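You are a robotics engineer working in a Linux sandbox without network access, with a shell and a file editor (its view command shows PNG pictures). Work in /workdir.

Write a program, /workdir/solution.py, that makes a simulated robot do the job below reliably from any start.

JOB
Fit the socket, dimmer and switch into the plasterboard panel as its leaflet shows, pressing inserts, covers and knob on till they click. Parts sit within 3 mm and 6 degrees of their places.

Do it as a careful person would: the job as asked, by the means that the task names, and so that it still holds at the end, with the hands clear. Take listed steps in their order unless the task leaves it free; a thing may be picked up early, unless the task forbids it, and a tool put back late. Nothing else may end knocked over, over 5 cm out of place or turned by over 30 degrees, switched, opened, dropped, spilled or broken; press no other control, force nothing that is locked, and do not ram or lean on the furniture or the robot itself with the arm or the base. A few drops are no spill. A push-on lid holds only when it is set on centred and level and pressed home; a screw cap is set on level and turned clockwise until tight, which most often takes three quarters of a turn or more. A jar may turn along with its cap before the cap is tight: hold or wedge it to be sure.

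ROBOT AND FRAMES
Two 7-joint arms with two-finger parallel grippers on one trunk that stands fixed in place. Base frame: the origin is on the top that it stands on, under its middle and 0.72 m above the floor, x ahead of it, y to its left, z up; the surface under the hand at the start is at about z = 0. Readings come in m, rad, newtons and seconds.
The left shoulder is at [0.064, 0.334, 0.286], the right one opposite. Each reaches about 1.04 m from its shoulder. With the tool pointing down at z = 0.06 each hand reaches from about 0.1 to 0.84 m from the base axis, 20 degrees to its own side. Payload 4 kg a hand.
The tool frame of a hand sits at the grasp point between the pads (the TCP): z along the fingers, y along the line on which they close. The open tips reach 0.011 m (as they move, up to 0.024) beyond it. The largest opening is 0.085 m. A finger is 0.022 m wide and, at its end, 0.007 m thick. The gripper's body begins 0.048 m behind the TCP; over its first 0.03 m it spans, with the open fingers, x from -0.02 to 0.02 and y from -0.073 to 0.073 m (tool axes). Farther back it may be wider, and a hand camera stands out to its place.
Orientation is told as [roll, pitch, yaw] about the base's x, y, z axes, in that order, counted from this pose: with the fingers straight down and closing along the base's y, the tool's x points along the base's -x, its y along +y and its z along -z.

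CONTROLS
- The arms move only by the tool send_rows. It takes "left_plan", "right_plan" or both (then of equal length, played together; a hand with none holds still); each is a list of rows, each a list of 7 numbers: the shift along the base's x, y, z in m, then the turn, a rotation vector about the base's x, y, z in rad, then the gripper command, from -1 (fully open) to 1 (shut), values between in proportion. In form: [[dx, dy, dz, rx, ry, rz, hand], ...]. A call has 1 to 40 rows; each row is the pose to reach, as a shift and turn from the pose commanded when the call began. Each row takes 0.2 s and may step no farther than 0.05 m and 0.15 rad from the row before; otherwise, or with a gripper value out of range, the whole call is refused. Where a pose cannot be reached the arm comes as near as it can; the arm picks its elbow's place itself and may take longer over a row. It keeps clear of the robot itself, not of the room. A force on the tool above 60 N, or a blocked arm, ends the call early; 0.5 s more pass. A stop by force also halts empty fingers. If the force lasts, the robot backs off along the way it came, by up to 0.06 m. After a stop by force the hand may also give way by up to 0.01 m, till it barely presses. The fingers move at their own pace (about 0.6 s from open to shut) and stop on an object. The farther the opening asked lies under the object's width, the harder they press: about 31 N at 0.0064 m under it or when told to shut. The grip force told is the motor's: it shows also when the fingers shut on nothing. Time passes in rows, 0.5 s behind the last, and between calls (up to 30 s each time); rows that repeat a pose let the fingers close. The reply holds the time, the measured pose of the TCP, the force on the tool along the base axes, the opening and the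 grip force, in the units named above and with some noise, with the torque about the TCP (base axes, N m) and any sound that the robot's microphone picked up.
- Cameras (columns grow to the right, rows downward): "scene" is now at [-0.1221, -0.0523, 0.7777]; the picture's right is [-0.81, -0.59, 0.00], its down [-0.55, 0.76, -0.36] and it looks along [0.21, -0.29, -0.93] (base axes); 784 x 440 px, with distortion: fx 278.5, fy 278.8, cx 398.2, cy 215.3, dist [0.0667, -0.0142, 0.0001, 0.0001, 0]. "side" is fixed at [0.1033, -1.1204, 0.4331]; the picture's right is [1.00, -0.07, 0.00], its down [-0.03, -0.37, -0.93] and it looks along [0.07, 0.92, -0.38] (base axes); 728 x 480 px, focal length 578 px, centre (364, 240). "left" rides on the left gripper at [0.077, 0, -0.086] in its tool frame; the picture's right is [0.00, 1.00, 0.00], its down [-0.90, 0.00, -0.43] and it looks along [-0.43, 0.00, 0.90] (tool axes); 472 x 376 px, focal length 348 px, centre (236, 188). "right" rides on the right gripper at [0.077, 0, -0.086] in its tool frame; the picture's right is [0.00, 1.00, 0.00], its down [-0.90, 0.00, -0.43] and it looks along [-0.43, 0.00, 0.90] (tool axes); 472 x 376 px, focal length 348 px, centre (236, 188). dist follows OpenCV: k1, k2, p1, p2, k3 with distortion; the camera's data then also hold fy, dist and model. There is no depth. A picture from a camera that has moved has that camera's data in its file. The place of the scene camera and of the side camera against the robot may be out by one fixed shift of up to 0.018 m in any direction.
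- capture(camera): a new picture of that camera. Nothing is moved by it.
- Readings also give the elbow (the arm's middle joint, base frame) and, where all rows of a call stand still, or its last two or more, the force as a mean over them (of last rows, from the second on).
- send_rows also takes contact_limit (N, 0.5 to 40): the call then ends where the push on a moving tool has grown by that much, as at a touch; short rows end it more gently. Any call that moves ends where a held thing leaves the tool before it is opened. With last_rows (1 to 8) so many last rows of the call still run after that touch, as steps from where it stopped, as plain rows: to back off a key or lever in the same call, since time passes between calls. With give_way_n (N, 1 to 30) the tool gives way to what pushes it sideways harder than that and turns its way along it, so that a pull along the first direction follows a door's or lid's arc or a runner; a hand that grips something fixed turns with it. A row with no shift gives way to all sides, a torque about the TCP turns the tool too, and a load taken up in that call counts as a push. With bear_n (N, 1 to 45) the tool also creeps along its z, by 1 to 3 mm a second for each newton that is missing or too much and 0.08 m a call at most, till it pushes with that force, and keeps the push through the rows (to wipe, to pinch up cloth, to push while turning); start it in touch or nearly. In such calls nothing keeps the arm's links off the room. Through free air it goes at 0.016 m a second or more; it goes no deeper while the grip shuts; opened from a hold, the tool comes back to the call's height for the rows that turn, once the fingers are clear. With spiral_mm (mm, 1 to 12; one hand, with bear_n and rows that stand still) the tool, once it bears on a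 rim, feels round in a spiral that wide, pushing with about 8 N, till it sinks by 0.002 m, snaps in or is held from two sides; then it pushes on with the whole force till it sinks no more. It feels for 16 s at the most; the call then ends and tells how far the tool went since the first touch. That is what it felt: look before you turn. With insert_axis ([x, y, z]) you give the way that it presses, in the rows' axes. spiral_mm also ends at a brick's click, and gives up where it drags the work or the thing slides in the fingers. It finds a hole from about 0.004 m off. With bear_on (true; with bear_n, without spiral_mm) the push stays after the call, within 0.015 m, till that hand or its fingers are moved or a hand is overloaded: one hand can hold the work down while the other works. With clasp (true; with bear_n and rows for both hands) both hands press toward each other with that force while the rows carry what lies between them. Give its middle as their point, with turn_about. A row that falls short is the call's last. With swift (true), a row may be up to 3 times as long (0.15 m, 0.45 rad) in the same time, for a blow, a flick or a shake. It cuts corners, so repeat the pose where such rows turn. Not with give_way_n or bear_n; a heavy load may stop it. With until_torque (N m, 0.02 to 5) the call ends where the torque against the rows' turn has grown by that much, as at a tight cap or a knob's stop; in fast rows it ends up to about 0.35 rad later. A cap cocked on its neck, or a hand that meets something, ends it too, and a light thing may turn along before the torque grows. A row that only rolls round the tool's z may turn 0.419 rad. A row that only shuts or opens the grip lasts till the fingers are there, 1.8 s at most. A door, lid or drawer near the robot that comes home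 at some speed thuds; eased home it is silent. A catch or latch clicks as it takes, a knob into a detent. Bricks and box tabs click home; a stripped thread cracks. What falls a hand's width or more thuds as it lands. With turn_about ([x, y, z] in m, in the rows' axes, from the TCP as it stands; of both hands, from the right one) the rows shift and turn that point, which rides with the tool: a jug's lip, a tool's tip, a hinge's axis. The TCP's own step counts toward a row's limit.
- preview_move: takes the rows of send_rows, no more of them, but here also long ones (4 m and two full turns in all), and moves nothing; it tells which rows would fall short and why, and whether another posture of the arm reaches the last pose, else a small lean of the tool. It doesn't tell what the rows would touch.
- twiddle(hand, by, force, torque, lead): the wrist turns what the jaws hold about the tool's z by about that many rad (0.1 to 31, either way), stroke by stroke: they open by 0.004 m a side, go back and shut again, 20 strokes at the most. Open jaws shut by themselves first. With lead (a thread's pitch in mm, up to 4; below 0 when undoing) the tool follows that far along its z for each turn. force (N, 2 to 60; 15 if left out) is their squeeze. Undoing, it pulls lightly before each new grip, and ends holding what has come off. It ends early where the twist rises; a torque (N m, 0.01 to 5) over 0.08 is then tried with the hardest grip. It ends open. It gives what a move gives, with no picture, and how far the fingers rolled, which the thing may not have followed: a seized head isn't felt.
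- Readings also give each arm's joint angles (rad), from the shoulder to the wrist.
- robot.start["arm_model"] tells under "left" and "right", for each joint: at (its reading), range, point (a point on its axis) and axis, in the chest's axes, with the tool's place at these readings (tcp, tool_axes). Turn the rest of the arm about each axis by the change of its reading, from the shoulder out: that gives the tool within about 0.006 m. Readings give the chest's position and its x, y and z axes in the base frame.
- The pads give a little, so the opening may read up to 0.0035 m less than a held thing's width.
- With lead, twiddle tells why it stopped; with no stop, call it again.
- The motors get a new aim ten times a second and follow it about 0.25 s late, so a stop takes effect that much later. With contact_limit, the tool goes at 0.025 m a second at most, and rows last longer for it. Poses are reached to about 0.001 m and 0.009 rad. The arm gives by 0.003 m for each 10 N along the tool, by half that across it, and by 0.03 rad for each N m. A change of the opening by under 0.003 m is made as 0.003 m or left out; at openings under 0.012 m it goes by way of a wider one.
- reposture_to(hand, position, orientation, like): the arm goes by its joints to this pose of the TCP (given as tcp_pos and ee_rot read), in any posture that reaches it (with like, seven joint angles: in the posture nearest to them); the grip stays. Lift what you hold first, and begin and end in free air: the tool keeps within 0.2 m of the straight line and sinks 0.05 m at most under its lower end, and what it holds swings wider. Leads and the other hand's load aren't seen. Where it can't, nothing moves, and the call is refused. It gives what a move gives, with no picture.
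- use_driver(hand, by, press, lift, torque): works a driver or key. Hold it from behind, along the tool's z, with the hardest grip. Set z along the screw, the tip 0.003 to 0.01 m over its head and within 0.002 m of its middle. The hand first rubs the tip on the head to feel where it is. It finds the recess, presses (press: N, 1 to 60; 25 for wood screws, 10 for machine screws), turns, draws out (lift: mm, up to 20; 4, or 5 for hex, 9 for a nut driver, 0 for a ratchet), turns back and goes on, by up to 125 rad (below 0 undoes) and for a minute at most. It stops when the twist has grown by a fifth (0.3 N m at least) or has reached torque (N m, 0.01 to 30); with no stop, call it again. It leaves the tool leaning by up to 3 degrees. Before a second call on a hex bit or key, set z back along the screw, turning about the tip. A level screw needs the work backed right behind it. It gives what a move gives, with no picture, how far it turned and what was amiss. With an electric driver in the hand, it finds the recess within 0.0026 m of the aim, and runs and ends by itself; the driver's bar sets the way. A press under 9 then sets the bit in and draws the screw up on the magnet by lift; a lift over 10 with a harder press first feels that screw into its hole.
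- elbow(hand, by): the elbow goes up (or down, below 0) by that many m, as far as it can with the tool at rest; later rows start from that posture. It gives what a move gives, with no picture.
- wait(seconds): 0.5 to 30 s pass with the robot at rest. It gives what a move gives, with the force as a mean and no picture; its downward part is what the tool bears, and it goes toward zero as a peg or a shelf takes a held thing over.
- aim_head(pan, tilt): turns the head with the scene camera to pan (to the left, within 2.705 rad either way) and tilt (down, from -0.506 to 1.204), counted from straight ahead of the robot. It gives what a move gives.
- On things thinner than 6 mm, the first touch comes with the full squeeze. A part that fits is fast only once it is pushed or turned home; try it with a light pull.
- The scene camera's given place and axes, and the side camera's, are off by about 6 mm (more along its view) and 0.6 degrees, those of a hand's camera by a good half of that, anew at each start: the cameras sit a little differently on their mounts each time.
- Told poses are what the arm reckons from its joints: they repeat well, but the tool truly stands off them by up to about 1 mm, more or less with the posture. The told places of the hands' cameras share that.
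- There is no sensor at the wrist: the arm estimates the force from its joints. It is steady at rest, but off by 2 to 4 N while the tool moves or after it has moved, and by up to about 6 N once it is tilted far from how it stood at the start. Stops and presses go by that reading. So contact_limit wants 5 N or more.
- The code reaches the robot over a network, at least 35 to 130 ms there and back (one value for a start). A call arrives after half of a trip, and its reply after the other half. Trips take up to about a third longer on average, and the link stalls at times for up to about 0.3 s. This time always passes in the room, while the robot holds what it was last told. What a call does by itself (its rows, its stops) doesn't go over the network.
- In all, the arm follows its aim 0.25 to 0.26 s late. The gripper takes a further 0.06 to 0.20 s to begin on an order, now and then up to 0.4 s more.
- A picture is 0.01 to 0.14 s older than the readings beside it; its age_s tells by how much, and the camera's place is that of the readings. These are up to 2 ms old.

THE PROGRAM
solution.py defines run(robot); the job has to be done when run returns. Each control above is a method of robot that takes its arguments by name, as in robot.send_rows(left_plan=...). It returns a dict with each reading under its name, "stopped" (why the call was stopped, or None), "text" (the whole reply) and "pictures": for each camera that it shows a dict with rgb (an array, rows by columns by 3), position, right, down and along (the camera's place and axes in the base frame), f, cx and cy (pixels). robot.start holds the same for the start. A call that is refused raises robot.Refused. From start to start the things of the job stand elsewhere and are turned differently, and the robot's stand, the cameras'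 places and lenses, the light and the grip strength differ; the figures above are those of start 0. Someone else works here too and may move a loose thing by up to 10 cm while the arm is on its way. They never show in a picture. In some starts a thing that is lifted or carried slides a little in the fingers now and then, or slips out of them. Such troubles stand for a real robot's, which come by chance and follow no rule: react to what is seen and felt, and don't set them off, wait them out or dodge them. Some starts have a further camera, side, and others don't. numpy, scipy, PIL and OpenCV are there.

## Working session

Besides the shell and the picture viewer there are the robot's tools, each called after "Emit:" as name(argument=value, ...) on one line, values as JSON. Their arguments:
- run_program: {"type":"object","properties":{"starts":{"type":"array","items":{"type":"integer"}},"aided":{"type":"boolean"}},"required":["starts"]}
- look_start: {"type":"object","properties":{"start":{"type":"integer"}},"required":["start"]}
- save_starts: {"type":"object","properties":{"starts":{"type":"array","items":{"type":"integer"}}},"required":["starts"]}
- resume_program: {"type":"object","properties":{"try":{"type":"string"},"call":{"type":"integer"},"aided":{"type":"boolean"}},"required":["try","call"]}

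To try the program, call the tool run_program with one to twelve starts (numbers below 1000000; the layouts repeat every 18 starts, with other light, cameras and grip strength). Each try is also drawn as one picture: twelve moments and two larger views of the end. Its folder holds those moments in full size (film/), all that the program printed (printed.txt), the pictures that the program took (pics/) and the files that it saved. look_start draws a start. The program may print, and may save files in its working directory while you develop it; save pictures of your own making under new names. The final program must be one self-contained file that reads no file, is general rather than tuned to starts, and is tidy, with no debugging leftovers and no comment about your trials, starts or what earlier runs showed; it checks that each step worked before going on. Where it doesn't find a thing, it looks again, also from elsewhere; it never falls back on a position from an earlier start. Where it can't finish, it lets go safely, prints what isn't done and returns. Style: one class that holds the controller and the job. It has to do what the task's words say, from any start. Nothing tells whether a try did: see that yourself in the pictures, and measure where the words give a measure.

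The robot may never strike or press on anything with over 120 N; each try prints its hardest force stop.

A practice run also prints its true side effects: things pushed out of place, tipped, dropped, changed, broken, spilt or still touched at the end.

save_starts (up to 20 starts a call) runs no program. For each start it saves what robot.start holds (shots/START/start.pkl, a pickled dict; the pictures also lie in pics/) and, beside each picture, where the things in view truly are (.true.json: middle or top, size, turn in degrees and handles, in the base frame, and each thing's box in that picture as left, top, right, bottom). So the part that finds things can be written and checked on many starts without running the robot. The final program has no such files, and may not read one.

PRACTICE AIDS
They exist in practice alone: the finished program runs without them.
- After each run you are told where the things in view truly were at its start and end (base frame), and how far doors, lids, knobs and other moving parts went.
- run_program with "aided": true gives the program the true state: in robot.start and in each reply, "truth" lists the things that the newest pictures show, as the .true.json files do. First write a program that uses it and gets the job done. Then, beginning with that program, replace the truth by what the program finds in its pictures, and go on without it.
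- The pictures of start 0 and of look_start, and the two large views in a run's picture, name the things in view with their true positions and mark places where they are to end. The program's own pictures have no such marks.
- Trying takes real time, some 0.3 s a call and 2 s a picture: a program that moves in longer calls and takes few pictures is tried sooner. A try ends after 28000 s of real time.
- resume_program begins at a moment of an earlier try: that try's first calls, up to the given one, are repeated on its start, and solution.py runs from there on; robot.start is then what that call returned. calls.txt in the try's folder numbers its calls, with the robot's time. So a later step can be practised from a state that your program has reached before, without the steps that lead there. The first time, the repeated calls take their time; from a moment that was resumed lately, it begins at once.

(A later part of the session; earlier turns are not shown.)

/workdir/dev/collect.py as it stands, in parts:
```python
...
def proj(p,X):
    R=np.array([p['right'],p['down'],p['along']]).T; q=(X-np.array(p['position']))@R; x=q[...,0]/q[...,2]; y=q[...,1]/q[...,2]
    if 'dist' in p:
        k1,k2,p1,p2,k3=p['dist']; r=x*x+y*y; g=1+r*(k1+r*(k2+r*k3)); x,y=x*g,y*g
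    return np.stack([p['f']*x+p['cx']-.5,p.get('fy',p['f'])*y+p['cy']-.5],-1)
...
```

View /tmp/m.png

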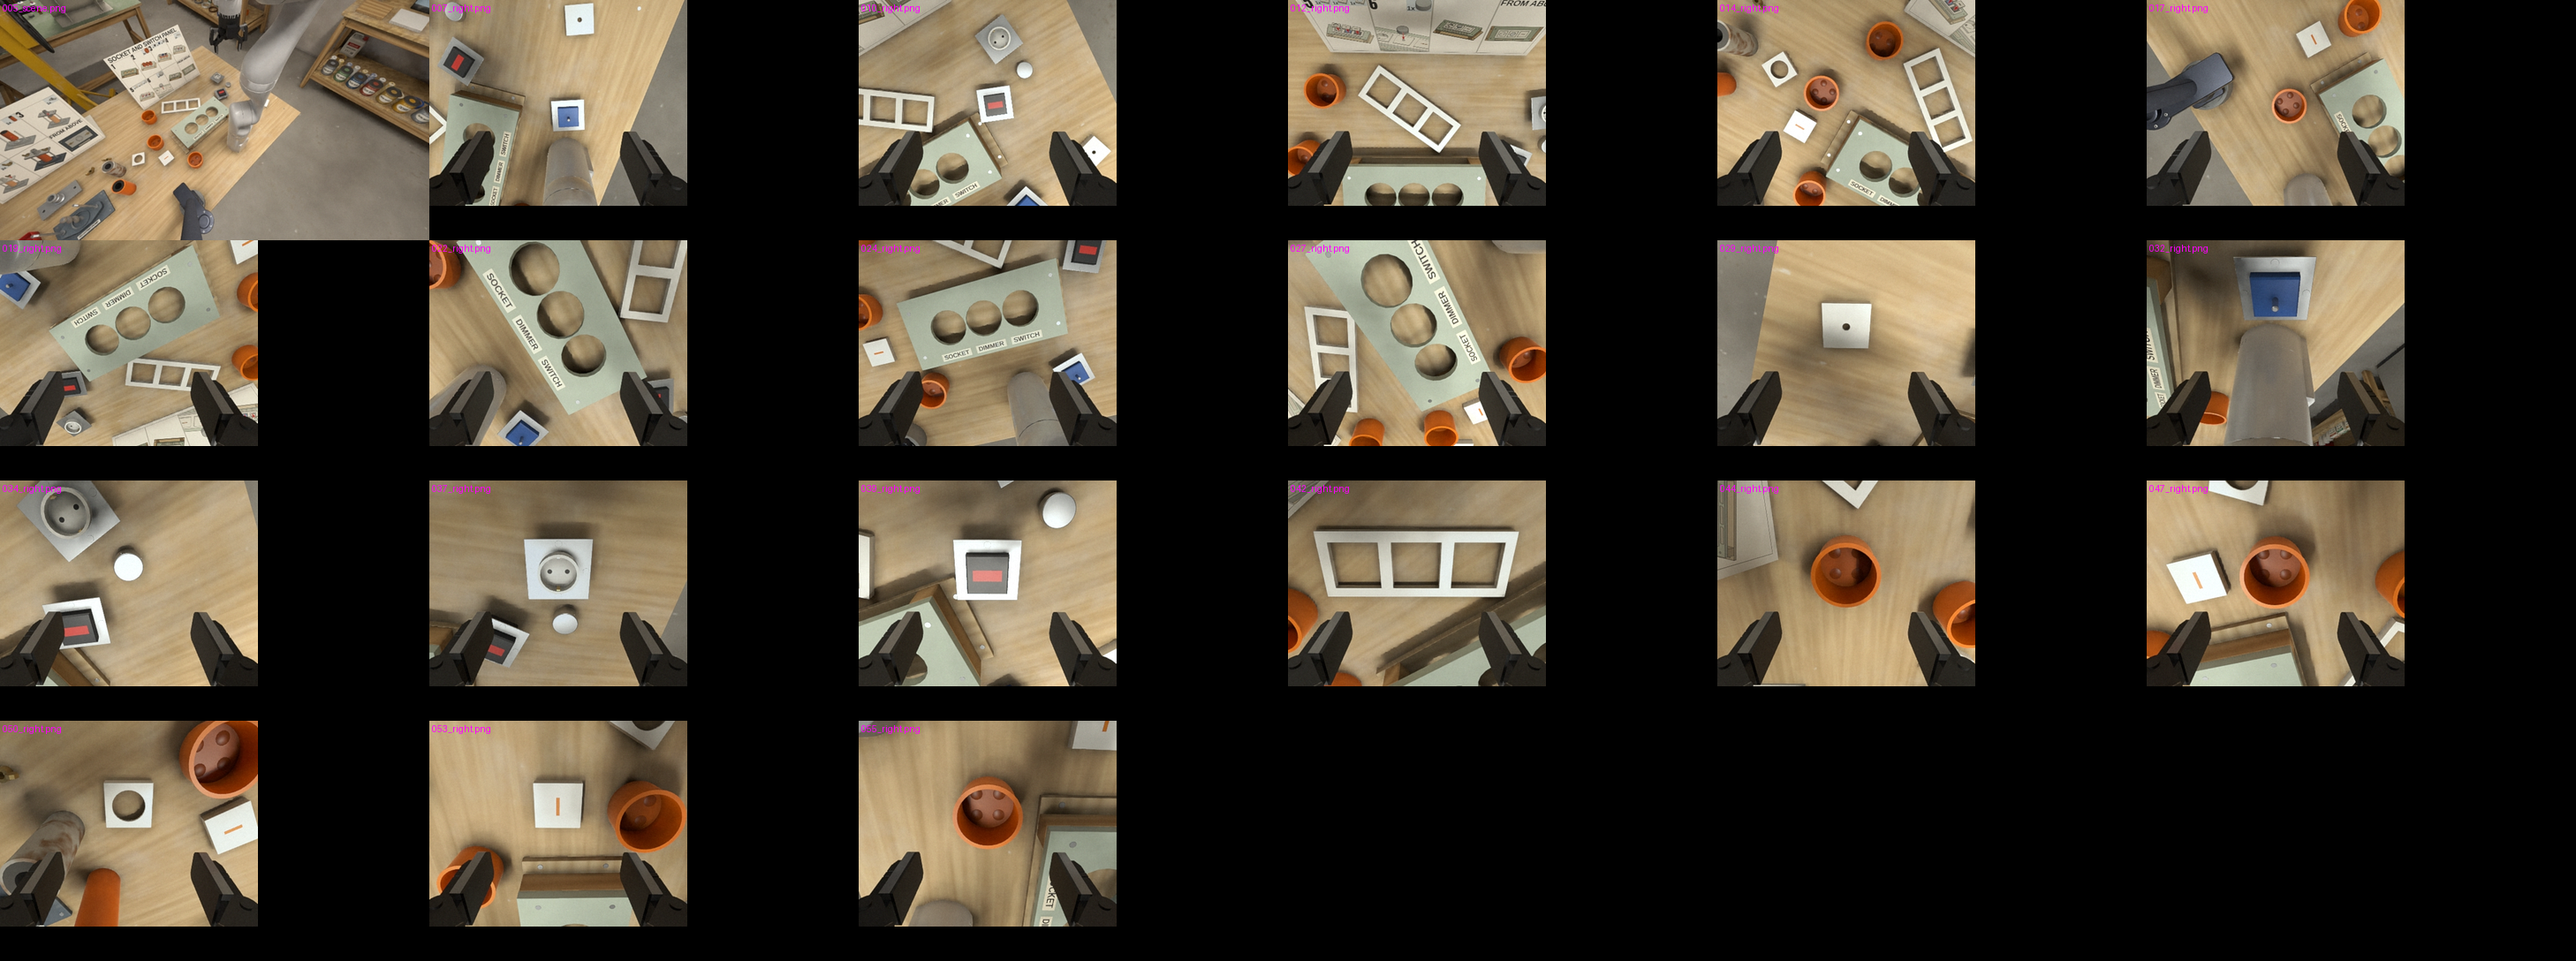

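View /workdir/runs/014_start17/film.png

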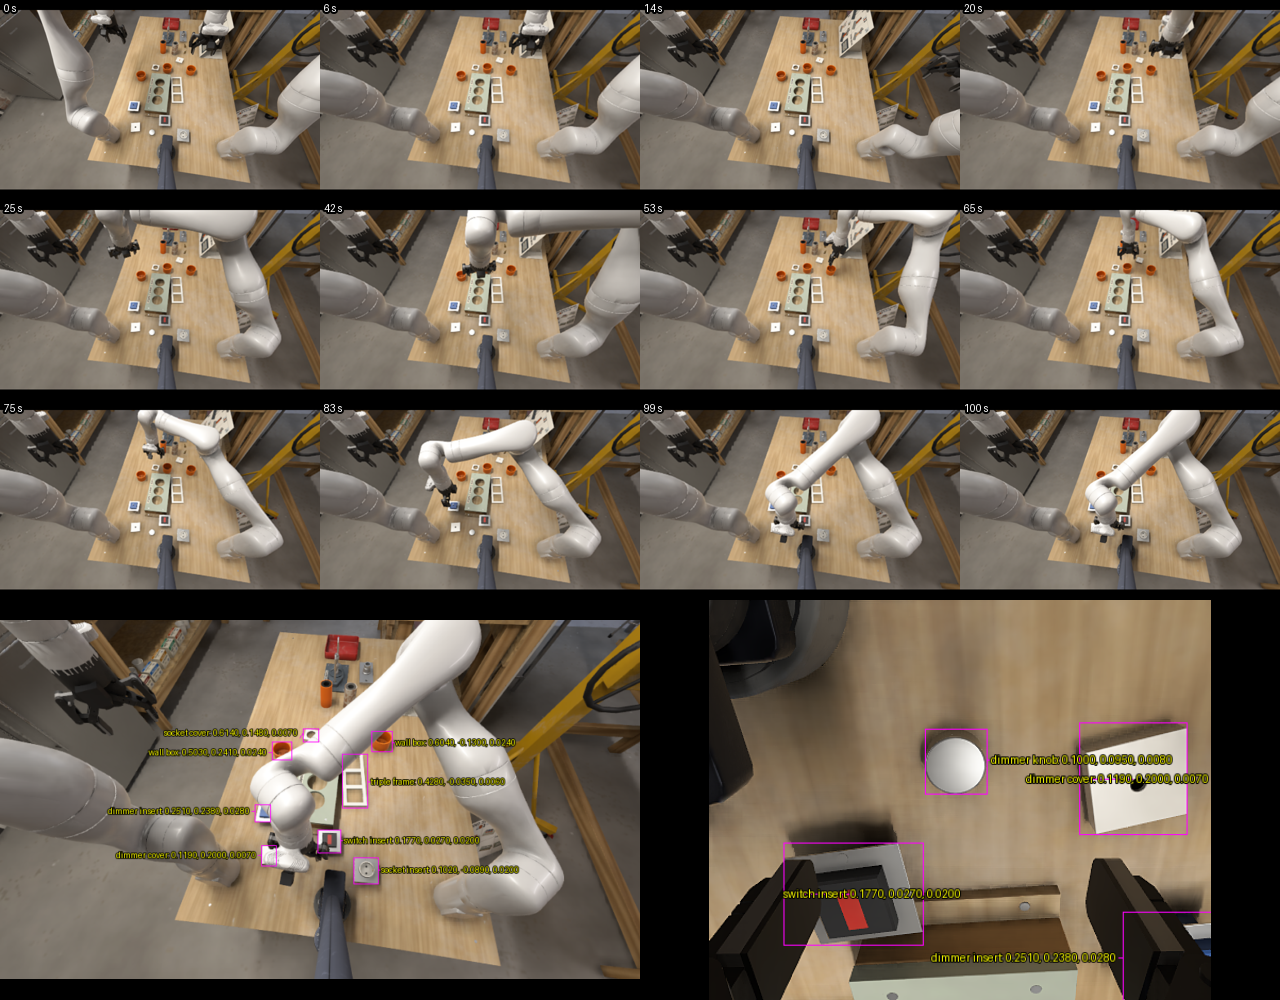

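Emit:
run_program(starts=[1,4,5,7,10,11,13,14,34,53], aided=true)

```text
start 1: the program ran to its end; ended at 94 s after 44 calls; force stops 0; side effects: none; picture: runs/015_start1/film.png
truly, at the start (base frame, m): wall box middle [0.11, -0.136, 0.024], turned -94.0 degrees; wall box middle [0.249, -0.076, 0.024], turned -69.0 degrees; wall box middle [0.478, -0.046, 0.024], turned -104.0 degrees; triple frame middle [0.43, -0.257, 0.006], turned -82.0 degrees; socket insert middle [0.408, -0.469, 0.02], turned -107.0 degrees; dimmer insert middle [0.144, -0.521, 0.028], turned -103.0 degrees; switch insert middle [0.256, -0.498, 0.02], turned -99.0 degrees; socket cover middle [0.138, 0.001, 0.007], turned -122.0 degrees; dimmer cover middle [0.265, -0.608, 0.007], turned -81.0 degrees; switch rocker middle [0.33, 0.043, 0.007], turned -54.0 degrees; dimmer knob middle [0.366, -0.575, 0.008], turned -107.0 degrees; panel leaflet middle [0.641, -0.251, 0.133], turned -89.0 degrees; wing nut middle [0.43, 0.17, 0.012], turned -120.0 degrees; worn stator middle [0.34, 0.155, 0.05], turned -90.0 degrees; wing nut middle [0.43, 0.245, 0.012], turned -70.0 degrees; new stator middle [0.24, 0.16, 0.05], turned -90.0 degrees
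truly, at the end (base frame, m): wall box middle [0.11, -0.136, 0.024], turned -94.0 degrees; wall box middle [0.249, -0.076, 0.024], turned -69.0 degrees; wall box middle [0.478, -0.046, 0.024], turned -104.0 degrees; triple frame middle [0.43, -0.257, 0.006], turned -82.0 degrees; socket insert middle [0.408, -0.469, 0.02], turned -107.0 degrees; dimmer insert middle [0.144, -0.521, 0.028], turned -103.0 degrees; switch insert middle [0.256, -0.498, 0.02], turned -99.0 degrees; socket cover middle [0.138, 0.001, 0.007], turned -122.0 degrees; dimmer cover middle [0.265, -0.608, 0.007], turned -81.0 degrees; switch rocker middle [0.33, 0.043, 0.007], turned -54.0 degrees; dimmer knob middle [0.366, -0.575, 0.008], turned -107.0 degrees; new stator middle [0.24, 0.16, 0.05], turned -90.0 degrees; worn stator middle [0.34, 0.155, 0.05], turned -90.0 degrees; scrap tray middle [0.275, 0.545, 0.018], turned -90.0 degrees; wing nut middle [0.43, 0.17, 0.012], turned -120.0 degrees; outlet flange middle [0.405, 0.375, 0.027], turned -87.0 degrees
panel [ 0.2582 -0.2899  0.056 ]
no view [ 0.0082 -0.2885  0.    ]
STOP None 0.01560512736250493 [0.3166 0.9311 0.13   2.577  0.    ] [3.061, -0.801, 1.604, 2.187, 0.913, 1.134, 1.567]
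STOP None 0.12750584300336984 [ 0.4605  0.9442  0.13   -0.3159  0.    ] [3.06, -0.703, 1.642, 2.056, 0.782, 1.159, 1.194]

start 4: the program ran to its end; ended at 92 s after 44 calls; force stops 0; side effects: none; picture: runs/015_start4/film.png
truly, at the start (base frame, m): wall box middle [0.224, -0.07, 0.024], turned -82.0 degrees; wall box middle [0.316, -0.04, 0.024], turned -94.0 degrees; wall box middle [0.422, 0.001, 0.024], turned -118.0 degrees; triple frame middle [0.398, -0.269, 0.006], turned -77.0 degrees; socket insert middle [0.411, -0.572, 0.02], turned -93.0 degrees; dimmer insert middle [0.205, -0.502, 0.028], turned -72.0 degrees; switch insert middle [0.314, -0.523, 0.02], turned -72.0 degrees; socket cover middle [0.228, 0.039, 0.007], turned -116.0 degrees; dimmer cover middle [0.151, -0.632, 0.007], turned -63.0 degrees; switch rocker middle [0.329, 0.063, 0.007], turned -83.0 degrees; dimmer knob middle [0.359, -0.651, 0.008], turned -68.0 degrees; panel leaflet middle [0.609, -0.284, 0.133], turned -90.0 degrees; wing nut middle [0.43, 0.17, 0.012], turned -120.0 degrees; worn stator middle [0.34, 0.155, 0.05], turned -90.0 degrees; wing nut middle [0.43, 0.245, 0.012], turned -70.0 degrees; pump leaflet middle [0.649, 0.335, 0.133], turned -90.0 degrees
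truly, at the end (base frame, m): wall box middle [0.224, -0.07, 0.024], turned -82.0 degrees; wall box middle [0.316, -0.04, 0.024], turned -94.0 degrees; wall box middle [0.422, 0.001, 0.024], turned -118.0 degrees; triple frame middle [0.398, -0.269, 0.006], turned -77.0 degrees; socket insert middle [0.411, -0.572, 0.02], turned -93.0 degrees; dimmer insert middle [0.205, -0.502, 0.028], turned -72.0 degrees; switch insert middle [0.314, -0.523, 0.02], turned -72.0 degrees; socket cover middle [0.228, 0.039, 0.007], turned -116.0 degrees; dimmer cover middle [0.151, -0.632, 0.007], turned -63.0 degrees; switch rocker middle [0.329, 0.063, 0.007], turned -83.0 degrees; dimmer knob middle [0.359, -0.651, 0.008], turned -68.0 degrees; new stator middle [0.24, 0.16, 0.05], turned -90.0 degrees; worn stator middle [0.34, 0.155, 0.05], turned -90.0 degrees; wing nut middle [0.43, 0.17, 0.012], turned -120.0 degrees; wing nut middle [0.43, 0.245, 0.012], turned -70.0 degrees; scrap tray middle [0.275, 0.545, 0.018], turned -90.0 degrees
panel [ 0.2776 -0.2899  0.056 ]
no view [ 0.0276 -0.2885  0.    ]

start 5: the program ran to its end; ended at 97 s after 43 calls; force stops 0; side effects: none; picture: runs/015_start5/film.png
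truly, at the start (base frame, m): wall box middle [0.137, -0.076, 0.024], turned -67.0 degrees; wall box middle [0.286, -0.037, 0.024], turned -103.0 degrees; wall box middle [0.475, -0.162, 0.024], turned -83.0 degrees; triple frame middle [0.372, -0.255, 0.006], turned -91.0 degrees; socket insert middle [0.443, -0.448, 0.02], turned -94.0 degrees; dimmer insert middle [0.2, -0.519, 0.028], turned -102.0 degrees; switch insert middle [0.316, -0.475, 0.02], turned -75.0 degrees; socket cover middle [0.156, 0.09, 0.007], turned -56.0 degrees; dimmer cover middle [0.245, -0.615, 0.007], turned -56.0 degrees; switch rocker middle [0.383, 0.005, 0.007], turned -95.0 degrees; dimmer knob middle [0.385, -0.595, 0.008], turned -96.0 degrees; worn stator middle [0.34, 0.155, 0.05], turned -90.0 degrees; panel leaflet middle [0.654, -0.256, 0.133], turned -87.0 degrees; wing nut middle [0.43, 0.17, 0.012], turned -120.0 degrees; new stator middle [0.24, 0.16, 0.05], turned -90.0 degrees
truly, at the end (base frame, m): wall box middle [0.137, -0.076, 0.024], turned -67.0 degrees; wall box middle [0.286, -0.037, 0.024], turned -103.0 degrees; wall box middle [0.475, -0.162, 0.024], turned -83.0 degrees; triple frame middle [0.372, -0.255, 0.006], turned -91.0 degrees; socket insert middle [0.443, -0.448, 0.02], turned -94.0 degrees; dimmer insert middle [0.2, -0.519, 0.028], turned -102.0 degrees; switch insert middle [0.316, -0.475, 0.02], turned -75.0 degrees; socket cover middle [0.156, 0.09, 0.007], turned -56.0 degrees; dimmer cover middle [0.245, -0.615, 0.007], turned -56.0 degrees; switch rocker middle [0.383, 0.005, 0.007], turned -95.0 degrees; dimmer knob middle [0.385, -0.595, 0.008], turned -96.0 degrees; new stator middle [0.24, 0.16, 0.05], turned -90.0 degrees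; worn stator middle [0.34, 0.155, 0.05], turned -90.0 degrees; wing nut middle [0.43, 0.17, 0.012], turned -120.0 degrees; wing nut middle [0.43, 0.245, 0.012], turned -70.0 degrees; scrap tray middle [0.275, 0.545, 0.018], turned -90.0 degrees
panel [ 0.2765 -0.2936  0.056 ]
no view [ 0.0265 -0.2922  0.    ]

start 7: the program ran to its end; ended at 75 s after 43 calls; force stops 0; side effects: none; picture: runs/015_start7/film.png
truly, at the start (base frame, m): wall box middle [0.218, -0.06, 0.024], turned -80.0 degrees; wall box middle [0.329, -0.056, 0.024], turned -81.0 degrees; wall box middle [0.436, -0.042, 0.024], turned -116.0 degrees; triple frame middle [0.421, -0.286, 0.006], turned -86.0 degrees; socket insert middle [0.383, -0.48, 0.02], turned -88.0 degrees; dimmer insert middle [0.115, -0.528, 0.028], turned -59.0 degrees; switch insert middle [0.259, -0.483, 0.02], turned -81.0 degrees; socket cover middle [0.151, 0.04, 0.007], turned -116.0 degrees; dimmer cover middle [0.25, -0.601, 0.007], turned -63.0 degrees; switch rocker middle [0.317, 0.07, 0.007], turned -55.0 degrees; dimmer knob middle [0.335, -0.657, 0.008], turned -100.0 degrees; panel leaflet middle [0.606, -0.246, 0.133], turned -93.0 degrees; worn stator middle [0.34, 0.155, 0.05], turned -90.0 degrees; wing nut middle [0.43, 0.17, 0.012], turned -120.0 degrees; wing nut middle [0.43, 0.245, 0.012], turned -70.0 degrees
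truly, at the end (base frame, m): wall box middle [0.218, -0.06, 0.024], turned -80.0 degrees; wall box middle [0.329, -0.056, 0.024], turned -81.0 degrees; wall box middle [0.436, -0.042, 0.024], turned -116.0 degrees; triple frame middle [0.421, -0.286, 0.006], turned -86.0 degrees; socket insert middle [0.383, -0.48, 0.02], turned -88.0 degrees; dimmer insert middle [0.115, -0.528, 0.028], turned -59.0 degrees; switch insert middle [0.259, -0.483, 0.02], turned -81.0 degrees; socket cover middle [0.151, 0.04, 0.007], turned -116.0 degrees; dimmer cover middle [0.25, -0.601, 0.007], turned -63.0 degrees; switch rocker middle [0.317, 0.07, 0.007], turned -55.0 degrees; dimmer knob middle [0.335, -0.657, 0.008], turned -100.0 degrees; new stator middle [0.24, 0.16, 0.05], turned -90.0 degrees; worn stator middle [0.34, 0.155, 0.05], turned -90.0 degrees; panel leaflet middle [0.606, -0.246, 0.133], turned -93.0 degrees; wing nut middle [0.43, 0.17, 0.012], turned -120.0 degrees; wing nut middle [0.43, 0.245, 0.012], turned -70.0 degrees
STOP None 0.6314742789389471 [ 0.28  0.6   0.35 -0.    0.  ] [0.728, 1.016, 0.072, 0.068, -0.068, 2.054, 2.419]
panel [ 0.2738 -0.288   0.056 ]
no view [ 0.0238 -0.2866  0.    ]
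STOP None 0.1456934796070161 [ 0.4736  0.6536  0.13   -1.1074  0.    ] [0.049, 0.44, -0.45, 1.789, 0.227, 0.969, 0.063]
STOP None 0.1473662783678817 [0.384  0.7946 0.13   2.5041 0.    ] [0.033, 0.45, -0.581, 1.81, 0.3, 0.97, 0.398]
STOP None 0.25347826336788726 [ 0.4754  0.9997  0.13   -1.9596  0.    ] [0.033, 0.45, -0.581, 1.81, 0.298, 0.969, 0.398]

start 10: the program ran to its end; ended at 96 s after 43 calls; force stops 0; side effects: none; picture: runs/015_start10/film.png
truly, at the start (base frame, m): wall box middle [0.122, -0.024, 0.024], turned -74.0 degrees; wall box middle [0.247, -0.057, 0.024], turned -79.0 degrees; wall box middle [0.405, -0.066, 0.024], turned -58.0 degrees; triple frame middle [0.406, -0.356, 0.006], turned -81.0 degrees; socket insert middle [0.458, -0.546, 0.02], turned -100.0 degrees; dimmer insert middle [0.144, -0.468, 0.028], turned -67.0 degrees; switch insert middle [0.246, -0.526, 0.02], turned -94.0 degrees; socket cover middle [0.224, 0.072, 0.007], turned -108.0 degrees; dimmer cover middle [0.32, -0.649, 0.007], turned -95.0 degrees; switch rocker middle [0.361, 0.033, 0.007], turned -75.0 degrees; dimmer knob middle [0.366, -0.534, 0.008], turned -121.0 degrees; panel leaflet middle [0.596, -0.15, 0.133], turned -85.0 degrees; worn stator middle [0.34, 0.155, 0.05], turned -90.0 degrees; wing nut middle [0.43, 0.17, 0.012], turned -120.0 degrees; new stator middle [0.24, 0.16, 0.05], turned -90.0 degrees; wing nut middle [0.43, 0.245, 0.012], turned -70.0 degrees
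truly, at the end (base frame, m): wall box middle [0.122, -0.024, 0.024], turned -74.0 degrees; wall box middle [0.247, -0.057, 0.024], turned -79.0 degrees; wall box middle [0.405, -0.066, 0.024], turned -58.0 degrees; triple frame middle [0.406, -0.356, 0.006], turned -81.0 degrees; socket insert middle [0.458, -0.546, 0.02], turned -100.0 degrees; dimmer insert middle [0.144, -0.468, 0.028], turned -67.0 degrees; switch insert middle [0.246, -0.526, 0.02], turned -94.0 degrees; socket cover middle [0.224, 0.072, 0.007], turned -108.0 degrees; dimmer cover middle [0.32, -0.649, 0.007], turned -95.0 degrees; switch rocker middle [0.361, 0.033, 0.007], turned -75.0 degrees; dimmer knob middle [0.366, -0.534, 0.008], turned -121.0 degrees; new stator middle [0.24, 0.16, 0.05], turned -90.0 degrees; worn stator middle [0.34, 0.155, 0.05], turned -90.0 degrees; scrap tray middle [0.275, 0.545, 0.018], turned -90.0 degrees; outlet flange middle [0.405, 0.375, 0.027], turned -87.0 degrees; wing nut middle [0.43, 0.17, 0.012], turned -120.0 degrees
panel [ 0.262  -0.2853  0.056 ]
no view [ 0.012  -0.2839  0.    ]

start 11: the program ran to its end; ended at 108 s after 44 calls; force stops 0; side effects: none; picture: runs/015_start11/film.png
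truly, at the start (base frame, m): wall box middle [0.129, -0.036, 0.024], turned -91.0 degrees; wall box middle [0.235, -0.032, 0.024], turned -100.0 degrees; wall box middle [0.425, -0.04, 0.024], turned -87.0 degrees; triple frame middle [0.413, -0.228, 0.006], turned -77.0 degrees; socket insert middle [0.413, -0.478, 0.02], turned -76.0 degrees; dimmer insert middle [0.191, -0.481, 0.028], turned -100.0 degrees; switch insert middle [0.314, -0.525, 0.02], turned -86.0 degrees; socket cover middle [0.243, 0.083, 0.007], turned -112.0 degrees; dimmer cover middle [0.173, -0.626, 0.007], turned -113.0 degrees; switch rocker middle [0.361, 0.052, 0.007], turned -62.0 degrees; dimmer knob middle [0.438, -0.563, 0.008], turned -65.0 degrees; panel leaflet middle [0.621, -0.321, 0.133], turned -88.0 degrees; worn stator middle [0.34, 0.155, 0.05], turned -90.0 degrees; wing nut middle [0.43, 0.17, 0.012], turned -120.0 degrees; new stator middle [0.24, 0.16, 0.05], turned -90.0 degrees
truly, at the end (base frame, m): wall box middle [0.129, -0.036, 0.024], turned -91.0 degrees; wall box middle [0.235, -0.032, 0.024], turned -100.0 degrees; wall box middle [0.425, -0.04, 0.024], turned -87.0 degrees; triple frame middle [0.413, -0.228, 0.006], turned -77.0 degrees; socket insert middle [0.413, -0.478, 0.02], turned -76.0 degrees; dimmer insert middle [0.191, -0.481, 0.028], turned -100.0 degrees; switch insert middle [0.314, -0.525, 0.02], turned -86.0 degrees; socket cover middle [0.243, 0.083, 0.007], turned -112.0 degrees; dimmer cover middle [0.173, -0.626, 0.007], turned -113.0 degrees; switch rocker middle [0.361, 0.052, 0.007], turned -62.0 degrees; dimmer knob middle [0.438, -0.563, 0.008], turned -65.0 degrees; new stator middle [0.24, 0.16, 0.05], turned -90.0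 degrees; worn stator middle [0.34, 0.155, 0.05], turned -90.0 degrees; scrap tray middle [0.275, 0.545, 0.018], turned -90.0 degrees; outlet flange middle [0.405, 0.375, 0.027], turned -87.0 degrees; wing nut middle [0.43, 0.17, 0.012], turned -120.0 degrees
panel [ 0.2719 -0.2642  0.056 ]
no view [ 0.0219 -0.2628  0.    ]

start 13: the program ran to its end; ended at 95 s after 43 calls; force stops 0; side effects: none; picture: runs/015_start13/film.png
truly, at the start (base frame, m): wall box middle [0.174, -0.035, 0.024], turned -103.0 degrees; wall box middle [0.329, -0.036, 0.024], turned -92.0 degrees; wall box middle [0.452, -0.008, 0.024], turned -72.0 degrees; triple frame middle [0.375, -0.276, 0.006], turned -89.0 degrees; socket insert middle [0.407, -0.552, 0.02], turned -96.0 degrees; dimmer insert middle [0.151, -0.443, 0.028], turned -70.0 degrees; switch insert middle [0.258, -0.514, 0.02], turned -102.0 degrees; socket cover middle [0.189, 0.074, 0.007], turned -80.0 degrees; dimmer cover middle [0.143, -0.633, 0.007], turned -65.0 degrees; switch rocker middle [0.356, 0.069, 0.007], turned -61.0 degrees; dimmer knob middle [0.342, -0.63, 0.008], turned -82.0 degrees; panel leaflet middle [0.6, -0.317, 0.133], turned -95.0 degrees; worn stator middle [0.34, 0.155, 0.05], turned -90.0 degrees; wing nut middle [0.43, 0.17, 0.012], turned -120.0 degrees; new stator middle [0.24, 0.16, 0.05], turned -90.0 degrees
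truly, at the end (base frame, m): wall box middle [0.174, -0.035, 0.024], turned -103.0 degrees; wall box middle [0.329, -0.036, 0.024], turned -92.0 degrees; wall box middle [0.452, -0.008, 0.024], turned -72.0 degrees; triple frame middle [0.375, -0.276, 0.006], turned -89.0 degrees; socket insert middle [0.407, -0.552, 0.02], turned -96.0 degrees; dimmer insert middle [0.151, -0.443, 0.028], turned -70.0 degrees; switch insert middle [0.258, -0.514, 0.02], turned -102.0 degrees; socket cover middle [0.189, 0.074, 0.007], turned -80.0 degrees; dimmer cover middle [0.143, -0.633, 0.007], turned -65.0 degrees; switch rocker middle [0.356, 0.069, 0.007], turned -61.0 degrees; dimmer knob middle [0.342, -0.63, 0.008], turned -82.0 degrees; new stator middle [0.24, 0.16, 0.05], turned -90.0 degrees; worn stator middle [0.34, 0.155, 0.05], turned -90.0 degrees; wing nut middle [0.43, 0.17, 0.012], turned -120.0 degrees; wing nut middle [0.43, 0.245, 0.012], turned -70.0 degrees; scrap tray middle [0.275, 0.545, 0.018], turned -90.0 degrees
panel [ 0.274  -0.2735  0.056 ]
no view [ 0.024  -0.2721  0.    ]

start 14: the program ran to its end; ended at 95 s after 43 calls; force stops 0; side effects: none; picture: runs/015_start14/film.png
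truly, at the start (base frame, m): wall box middle [0.122, -0.167, 0.024], turned -54.0 degrees; wall box middle [0.239, -0.073, 0.024], turned -101.0 degrees; wall box middle [0.407, -0.035, 0.024], turned -76.0 degrees; triple frame middle [0.383, -0.213, 0.006], turned -96.0 degrees; socket insert middle [0.484, -0.533, 0.02], turned -83.0 degrees; dimmer insert middle [0.123, -0.485, 0.028], turned -85.0 degrees; switch insert middle [0.325, -0.481, 0.02], turned -98.0 degrees; socket cover middle [0.1, -0.026, 0.007], turned -73.0 degrees; dimmer cover middle [0.182, -0.575, 0.007], turned -92.0 degrees; switch rocker middle [0.388, 0.067, 0.007], turned -118.0 degrees; dimmer knob middle [0.31, -0.605, 0.008], turned -115.0 degrees; panel leaflet middle [0.595, -0.217, 0.133], turned -94.0 degrees; worn stator middle [0.34, 0.155, 0.05], turned -90.0 degrees; wing nut middle [0.43, 0.17, 0.012], turned -120.0 degrees; new stator middle [0.24, 0.16, 0.05], turned -90.0 degrees
truly, at the end (base frame, m): wall box middle [0.122, -0.167, 0.024], turned -54.0 degrees; wall box middle [0.239, -0.073, 0.024], turned -101.0 degrees; wall box middle [0.407, -0.035, 0.024], turned -76.0 degrees; triple frame middle [0.383, -0.213, 0.006], turned -96.0 degrees; socket insert middle [0.484, -0.533, 0.02], turned -83.0 degrees; dimmer insert middle [0.123, -0.485, 0.028], turned -85.0 degrees; switch insert middle [0.325, -0.481, 0.02], turned -98.0 degrees; socket cover middle [0.1, -0.026, 0.007], turned -73.0 degrees; dimmer cover middle [0.182, -0.575, 0.007], turned -92.0 degrees; switch rocker middle [0.388, 0.067, 0.007], turned -118.0 degrees; dimmer knob middle [0.31, -0.605, 0.008], turned -115.0 degrees; new stator middle [0.24, 0.16, 0.05], turned -90.0 degrees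; worn stator middle [0.34, 0.155, 0.05], turned -90.0 degrees; scrap tray middle [0.275, 0.545, 0.018], turned -90.0 degrees; outlet flange middle [0.405, 0.375, 0.027], turned -87.0 degrees; wing nut middle [0.43, 0.17, 0.012], turned -120.0 degrees
panel [ 0.2668 -0.279   0.056 ]
no view [ 0.0168 -0.2776  0.    ]

start 34: the program ran to its end; ended at 99 s after 43 calls; force stops 0; side effects: none; picture: runs/015_start34/film.png
truly, at the start (base frame, m): wall box middle [0.108, -0.063, 0.024], turned -84.0 degrees; wall box middle [0.274, -0.042, 0.024], turned -107.0 degrees; wall box middle [0.408, -0.056, 0.024], turned -81.0 degrees; triple frame middle [0.402, -0.233, 0.006], turned -82.0 degrees; socket insert middle [0.434, -0.559, 0.02], turned -73.0 degrees; dimmer insert middle [0.181, -0.495, 0.028], turned -118.0 degrees; switch insert middle [0.329, -0.503, 0.02], turned -104.0 degrees; socket cover middle [0.175, 0.038, 0.007], turned -101.0 degrees; dimmer cover middle [0.196, -0.601, 0.007], turned -99.0 degrees; switch rocker middle [0.31, 0.063, 0.007], turned -78.0 degrees; dimmer knob middle [0.352, -0.597, 0.008], turned -116.0 degrees; panel leaflet middle [0.628, -0.233, 0.133], turned -100.0 degrees; worn stator middle [0.34, 0.155, 0.05], turned -90.0 degrees; wing nut middle [0.43, 0.17, 0.012], turned -120.0 degrees; new stator middle [0.24, 0.16, 0.05], turned -90.0 degrees; wing nut middle [0.43, 0.245, 0.012], turned -70.0 degrees
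truly, at the end (base frame, m): wall box middle [0.108, -0.063, 0.024], turned -84.0 degrees; wall box middle [0.274, -0.042, 0.024], turned -107.0 degrees; wall box middle [0.408, -0.056, 0.024], turned -81.0 degrees; triple frame middle [0.402, -0.233, 0.006], turned -82.0 degrees; socket insert middle [0.434, -0.559, 0.02], turned -73.0 degrees; dimmer insert middle [0.181, -0.495, 0.028], turned -118.0 degrees; switch insert middle [0.329, -0.503, 0.02], turned -104.0 degrees; socket cover middle [0.175, 0.038, 0.007], turned -101.0 degrees; dimmer cover middle [0.196, -0.601, 0.007], turned -99.0 degrees; switch rocker middle [0.31, 0.063, 0.007], turned -78.0 degrees; dimmer knob middle [0.352, -0.597, 0.008], turned -116.0 degrees; new stator middle [0.24, 0.16, 0.05], turned -90.0 degrees; worn stator middle [0.34, 0.155, 0.05], turned -90.0 degrees; scrap tray middle [0.275, 0.545, 0.018], turned -90.0 degrees; outlet flange middle [0.405, 0.375, 0.027], turned -87.0 degrees; wing nut middle [0.43, 0.17, 0.012], turned -120.0 degrees
panel [ 0.2783 -0.2981  0.056 ]
no view [ 0.0283 -0.2967  0.    ]

start 53: the program ran to its end; ended at 104 s after 47 calls; force stops 0; side effects: none; picture: runs/015_start53/film.png
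truly, at the start (base frame, m): wall box middle [0.504, 0.241, 0.024], turned -166.0 degrees; wall box middle [0.605, 0.053, 0.024], turned -169.0 degrees; wall box middle [0.603, -0.13, 0.024], turned 152.0 degrees; triple frame middle [0.428, -0.035, 0.006], turned -173.0 degrees; socket insert middle [0.102, -0.089, 0.02], turned -179.0 degrees; dimmer insert middle [0.251, 0.238, 0.028], turned -177.0 degrees; switch insert middle [0.177, 0.027, 0.02], turned -175.0 degrees; socket cover middle [0.615, 0.148, 0.007], turned 175.0 degrees; dimmer cover middle [0.119, 0.2, 0.007], turned -169.0 degrees; switch rocker middle [0.719, -0.04, 0.007], turned 164.0 degrees; dimmer knob middle [0.1, 0.095, 0.008], turned 176.0 degrees; worn stator middle [0.805, 0.01, 0.05], turned 180.0 degrees
truly, at the end (base frame, m): wall box middle [0.504, 0.241, 0.024], turned -166.0 degrees; wall box middle [0.605, 0.053, 0.024], turned -169.0 degrees; wall box middle [0.603, -0.13, 0.024], turned 152.0 degrees; triple frame middle [0.428, -0.035, 0.006], turned -173.0 degrees; socket insert middle [0.102, -0.089, 0.02], turned -179.0 degrees; dimmer insert middle [0.251, 0.238, 0.028], turned -177.0 degrees; switch insert middle [0.177, 0.027, 0.02], turned -175.0 degrees; socket cover middle [0.615, 0.148, 0.007], turned 175.0 degrees; dimmer cover middle [0.119, 0.2, 0.007], turned -169.0 degrees; switch rocker middle [0.719, -0.04, 0.007], turned 164.0 degrees; dimmer knob middle [0.1, 0.095, 0.008], turned 176.0 degrees
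panel [0.3628 0.097  0.056 ]
STOP None 0.051692359203271025 [0.5333 1.4599 0.13   0.3029 0.    ] [1.201, 0.654, -0.44, 1.417, 0.286, 1.134, 0.147]
```

```bash
cd /workdir; ls runs; cat dev/mont.py
```

```text
002_start1
003_start17
005_start0
006_start0
007_start0
008_start0
009_start0
010_start0
011_start0
012_start0
013_start0
014_start17
014_start8
015_start1
015_start10
015_start11
015_start13
015_start14
015_start34
015_start4
015_start5
015_start53
015_start7
import sys
from PIL import Image, ImageDraw
# mont.py out cols scale [r] files...
out=sys.argv[1]; cols=int(sys.argv[2]); sc=float(sys.argv[3]); fs=sys.argv[4:]
rotf=False
if fs[0]=='r': rotf=True; fs=fs[1:]
ims=[Image.open(f).convert('RGB') for f in fs]
if rotf: ims=[i.rotate(180) for i in ims]
ims=[i.resize((int(i.width*sc),int(i.height*sc)),Image.LANCZOS) for i in ims]
w=max(i.width for i in ims); h=max(i.height for i in ims)
M=Image.new('RGB',(w*cols,h*((len(ims)+cols-1)//cols)))
for k,i in enumerate(ims):
    ImageDraw.Draw(i).text((3,3),fs[k].split('/')[-1],fill=(255,0,255))
    M.paste(i,((k%cols)*w,(k//cols)*h))
M.save(out)
```

```bash
cd /workdir; cat > dev/data.py <<'EOF'
import pickle,glob,numpy as np
RUNS=sorted(glob.glob('/workdir/runs/01[45]_start*'))
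def load(r): return pickle.load(open(r+'/log.pkl','rb'))
EOF
cat > dev/col.py <<'EOF'
import sys; sys.path.insert(0,'dev')
from data import *; from collect import proj
import cv2
np.set_printoptions(precision=2,suppress=True,linewidth=200)
def chroma(I):
    L=np.log(cv2.GaussianBlur(I.astype(np.float32),(0,0),0.8)+8); return np.dstack([L[...,0]-L[...,1],L[...,1]-L[...,2],L.mean(2)])
def mode(C):
    X=C.reshape(-1,3)[::5]; m=np.array([0.18,0.3])
    for r in(0.15,0.1,0.06,0.04,0.04): k=np.linalg.norm(X[:,:2]-m,axis=1)<r; m=np.median(X[k,:2],0)
    return np.array([*m,np.median(X[k,2])])
S={}
for r in RUNS:
    log,T=load(r); W=[]
    for e in log:
        if e['cam']!='right' or e['tag']=='start': continue
        C=chroma(e['pic']['rgb']); w=mode(C); W.append(w)
        for t in T:
            pts={'wall box':{'box':[(0.01,0,.047),(-0.01,0,.047),(0,0.02,.047),(0,-0.02,.047)]},'dimmer insert':{'blue':[(.012,.012,.038),(-.012,-.012,.038)],'plate':[(.029,.029,.029),(-.029,.029,.029),(.029,-.029,.029)]},
             'switch insert':{'red':[(0,0,.04)],'black':[(0,.014,.04),(0,-.014,.04)]},'socket insert':{'sock':[(0,0.005,.03)]},'switch rocker':{'white':[(0,.014,.014),(0,-.014,.014)]},'dimmer knob':{'knob':[(0,0,.016),(.007,0,.016),(-.007,0,.016)]},
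             'worn stator':{'worn':[(0,0,.03),(0,0,.05),(0,0,.07)]},'new stator':{'new':[(0,0,.03)]}}.get(t['name'],{})
            a=np.radians(t['yaw'])
            for k,P in pts.items():
                for x,y,z in P:
                    u=proj(e['pic'],np.array([t['centre'][0]+x*np.cos(a)-y*np.sin(a),t['centre'][1]+x*np.sin(a)+y*np.cos(a),z]))
                    if 0<u[0]<471 and 0<u[1]<225: S.setdefault(k,[]).append(C[int(u[1]),int(u[0])]-w)
        if e['tag']=='ring':
            X=(C[:225].reshape(-1,3)[::50]-w); S.setdefault('all',[]).extend(X)
    W=np.array(W); sc=[mode(chroma(e['pic']['rgb'])) for e in log if e['tag']=='scene']
    print(r[-12:],W.mean(0),W.std(0),sc[0])
for k,v in S.items(): print(k,len(v),*[np.percentile(np.array(v)[:,i],[2,20,50,80,98]) for i in range(3)])
EOF
python dev/col.py
```

```text
/014_start17 [0.15 0.24 4.84] [0.01 0.02 0.07] [0.16 0.27 5.08]
s/014_start8 [0.14 0.28 5.  ] [0.01 0.02 0.08] [0.18 0.3  5.05]
s/015_start1 [0.14 0.26 5.05] [0.01 0.02 0.09] [0.15 0.27 5.02]
/015_start10 [0.16 0.23 4.91] [0.01 0.02 0.09] [0.13 0.27 5.05]
/015_start11 [0.16 0.26 4.98] [0.01 0.02 0.08] [0.16 0.29 5.16]
/015_start13 [0.16 0.28 4.99] [0.01 0.02 0.1 ] [0.19 0.3  5.05]
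/015_start14 [0.08 0.23 4.95] [0.01 0.02 0.08] [0.2  0.31 5.16]
/015_start34 [0.15 0.28 5.09] [0.01 0.02 0.07] [0.16 0.27 5.06]
s/015_start4 [0.14 0.27 5.  ] [0.01 0.02 0.08] [0.18 0.31 5.02]
s/015_start5 [0.15 0.28 5.  ] [0.01 0.02 0.07] [0.2  0.32 4.99]
/015_start53 [0.15 0.26 5.01] [0.01 0.02 0.09] [0.16 0.27 5.09]
s/015_start7 [0.14 0.26 5.02] [0.01 0.02 0.09] [0.21 0.29 5.1 ]
red 43 [0.35 0.48 0.78 0.84 0.94] [-0.21 -0.19 -0.17 -0.14 -0.1 ] [-0.8  -0.57 -0.37 -0.08  0.14]
black 93 [-0.16 -0.15 -0.14 -0.12 -0.11] [-0.28 -0.26 -0.24 -0.21 -0.2 ] [-1.16 -0.94 -0.71 -0.33 -0.07]
knob 117 [-0.15 -0.14 -0.14 -0.13 -0.12] [-0.25 -0.24 -0.22 -0.21 -0.2 ] [-0.05  0.07  0.33  0.47  0.59]
all 131688 [-0.19 -0.1  -0.01  0.01  0.45] [-0.27 -0.16 -0.02  0.01  0.29] [-0.94 -0.19  0.    0.11  0.4 ]
box 423 [0.15 0.37 0.54 0.79 0.99] [-0.13  0.05  0.41  1.01  1.53] [-2.02 -1.5  -0.95 -0.48 -0.03]
white 65 [-0.18 -0.15 -0.14 -0.14 -0.12] [-0.29 -0.26 -0.23 -0.22 -0.2 ] [-0.02  0.37  0.45  0.54  0.63]
blue 94 [-0.62 -0.52 -0.44 -0.36 -0.28] [-0.76 -0.72 -0.67 -0.59 -0.51] [-0.65 -0.51 -0.27 -0.07  0.04]
plate 149 [-0.17 -0.16 -0.15 -0.14 -0.1 ] [-0.29 -0.27 -0.25 -0.23 -0.18] [-0.38 -0.03  0.27  0.51  0.65]
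sock 34 [-0.14 -0.12 -0.12 -0.11 -0.1 ] [-0.22 -0.19 -0.18 -0.17 -0.15] [-0.25  0.15  0.25  0.32  0.48]
worn 48 [-0.13 -0.12 -0.01  0.05  0.11] [-0.22 -0.2  -0.09 -0.04  0.04] [-1.   -0.55 -0.35 -0.27 -0.07]
new 5 [-0.09  0.42  0.56  0.57  0.58] [-0.18  0.36  0.56  0.64  0.72] [-0.96 -0.89 -0.8  -0.64 -0.63]
```

```bash
cd /workdir; cat > dev/col2.py <<'EOF'
import sys; sys.path.insert(0,'dev')
from data import *
import cv2
from PIL import Image
def chroma(I):
    L=np.log(cv2.GaussianBlur(I.astype(np.float32),(0,0),0.8)+4); return np.dstack([L[...,0]-L[...,1],L[...,1]-L[...,2],L.mean(2)])
def mode(C):
    X=C.reshape(-1,3)[::5]; m=np.array([0.16,0.28])
    for r in(0.15,0.1,0.06,0.04,0.04): k=np.linalg.norm(X[:,:2]-m,axis=1)<r; m=np.median(X[k,:2],0)
    return np.array([*m,np.median(X[k,2])])
rows=[]
for r,idx in((RUNS[8],(4,)),(RUNS[6],(7,)),(RUNS[0],(10,)),(RUNS[5],(-1,))):
    log,T=load(r); log=[e for e in log if e['tag']!='start']
    e=log[idx[0]]; I=e['pic']['rgb']; C=chroma(I); C=C-mode(C)
    V=np.clip(np.dstack([128+C[...,0]*500,128+C[...,1]*400,C[...,0]*0+128]),0,255).astype(np.uint8)
    H=np.histogram2d(C[...,1].ravel(),C[...,0].ravel(),bins=(376,376),range=((-.376,.376),(-.376,.376)))[0]
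    H=np.clip(np.log1p(H)*50,0,255).astype(np.uint8); H=np.dstack([H]*3); H[38::50]|=np.uint8([60,0,0]); H[:,38::50]|=np.uint8([60,0,0])
    rows.append(np.hstack([I,V,H]))
Image.fromarray(np.vstack(rows)).save('/tmp/m.png')
EOF
python dev/col2.py
```

```text
(no output)
```

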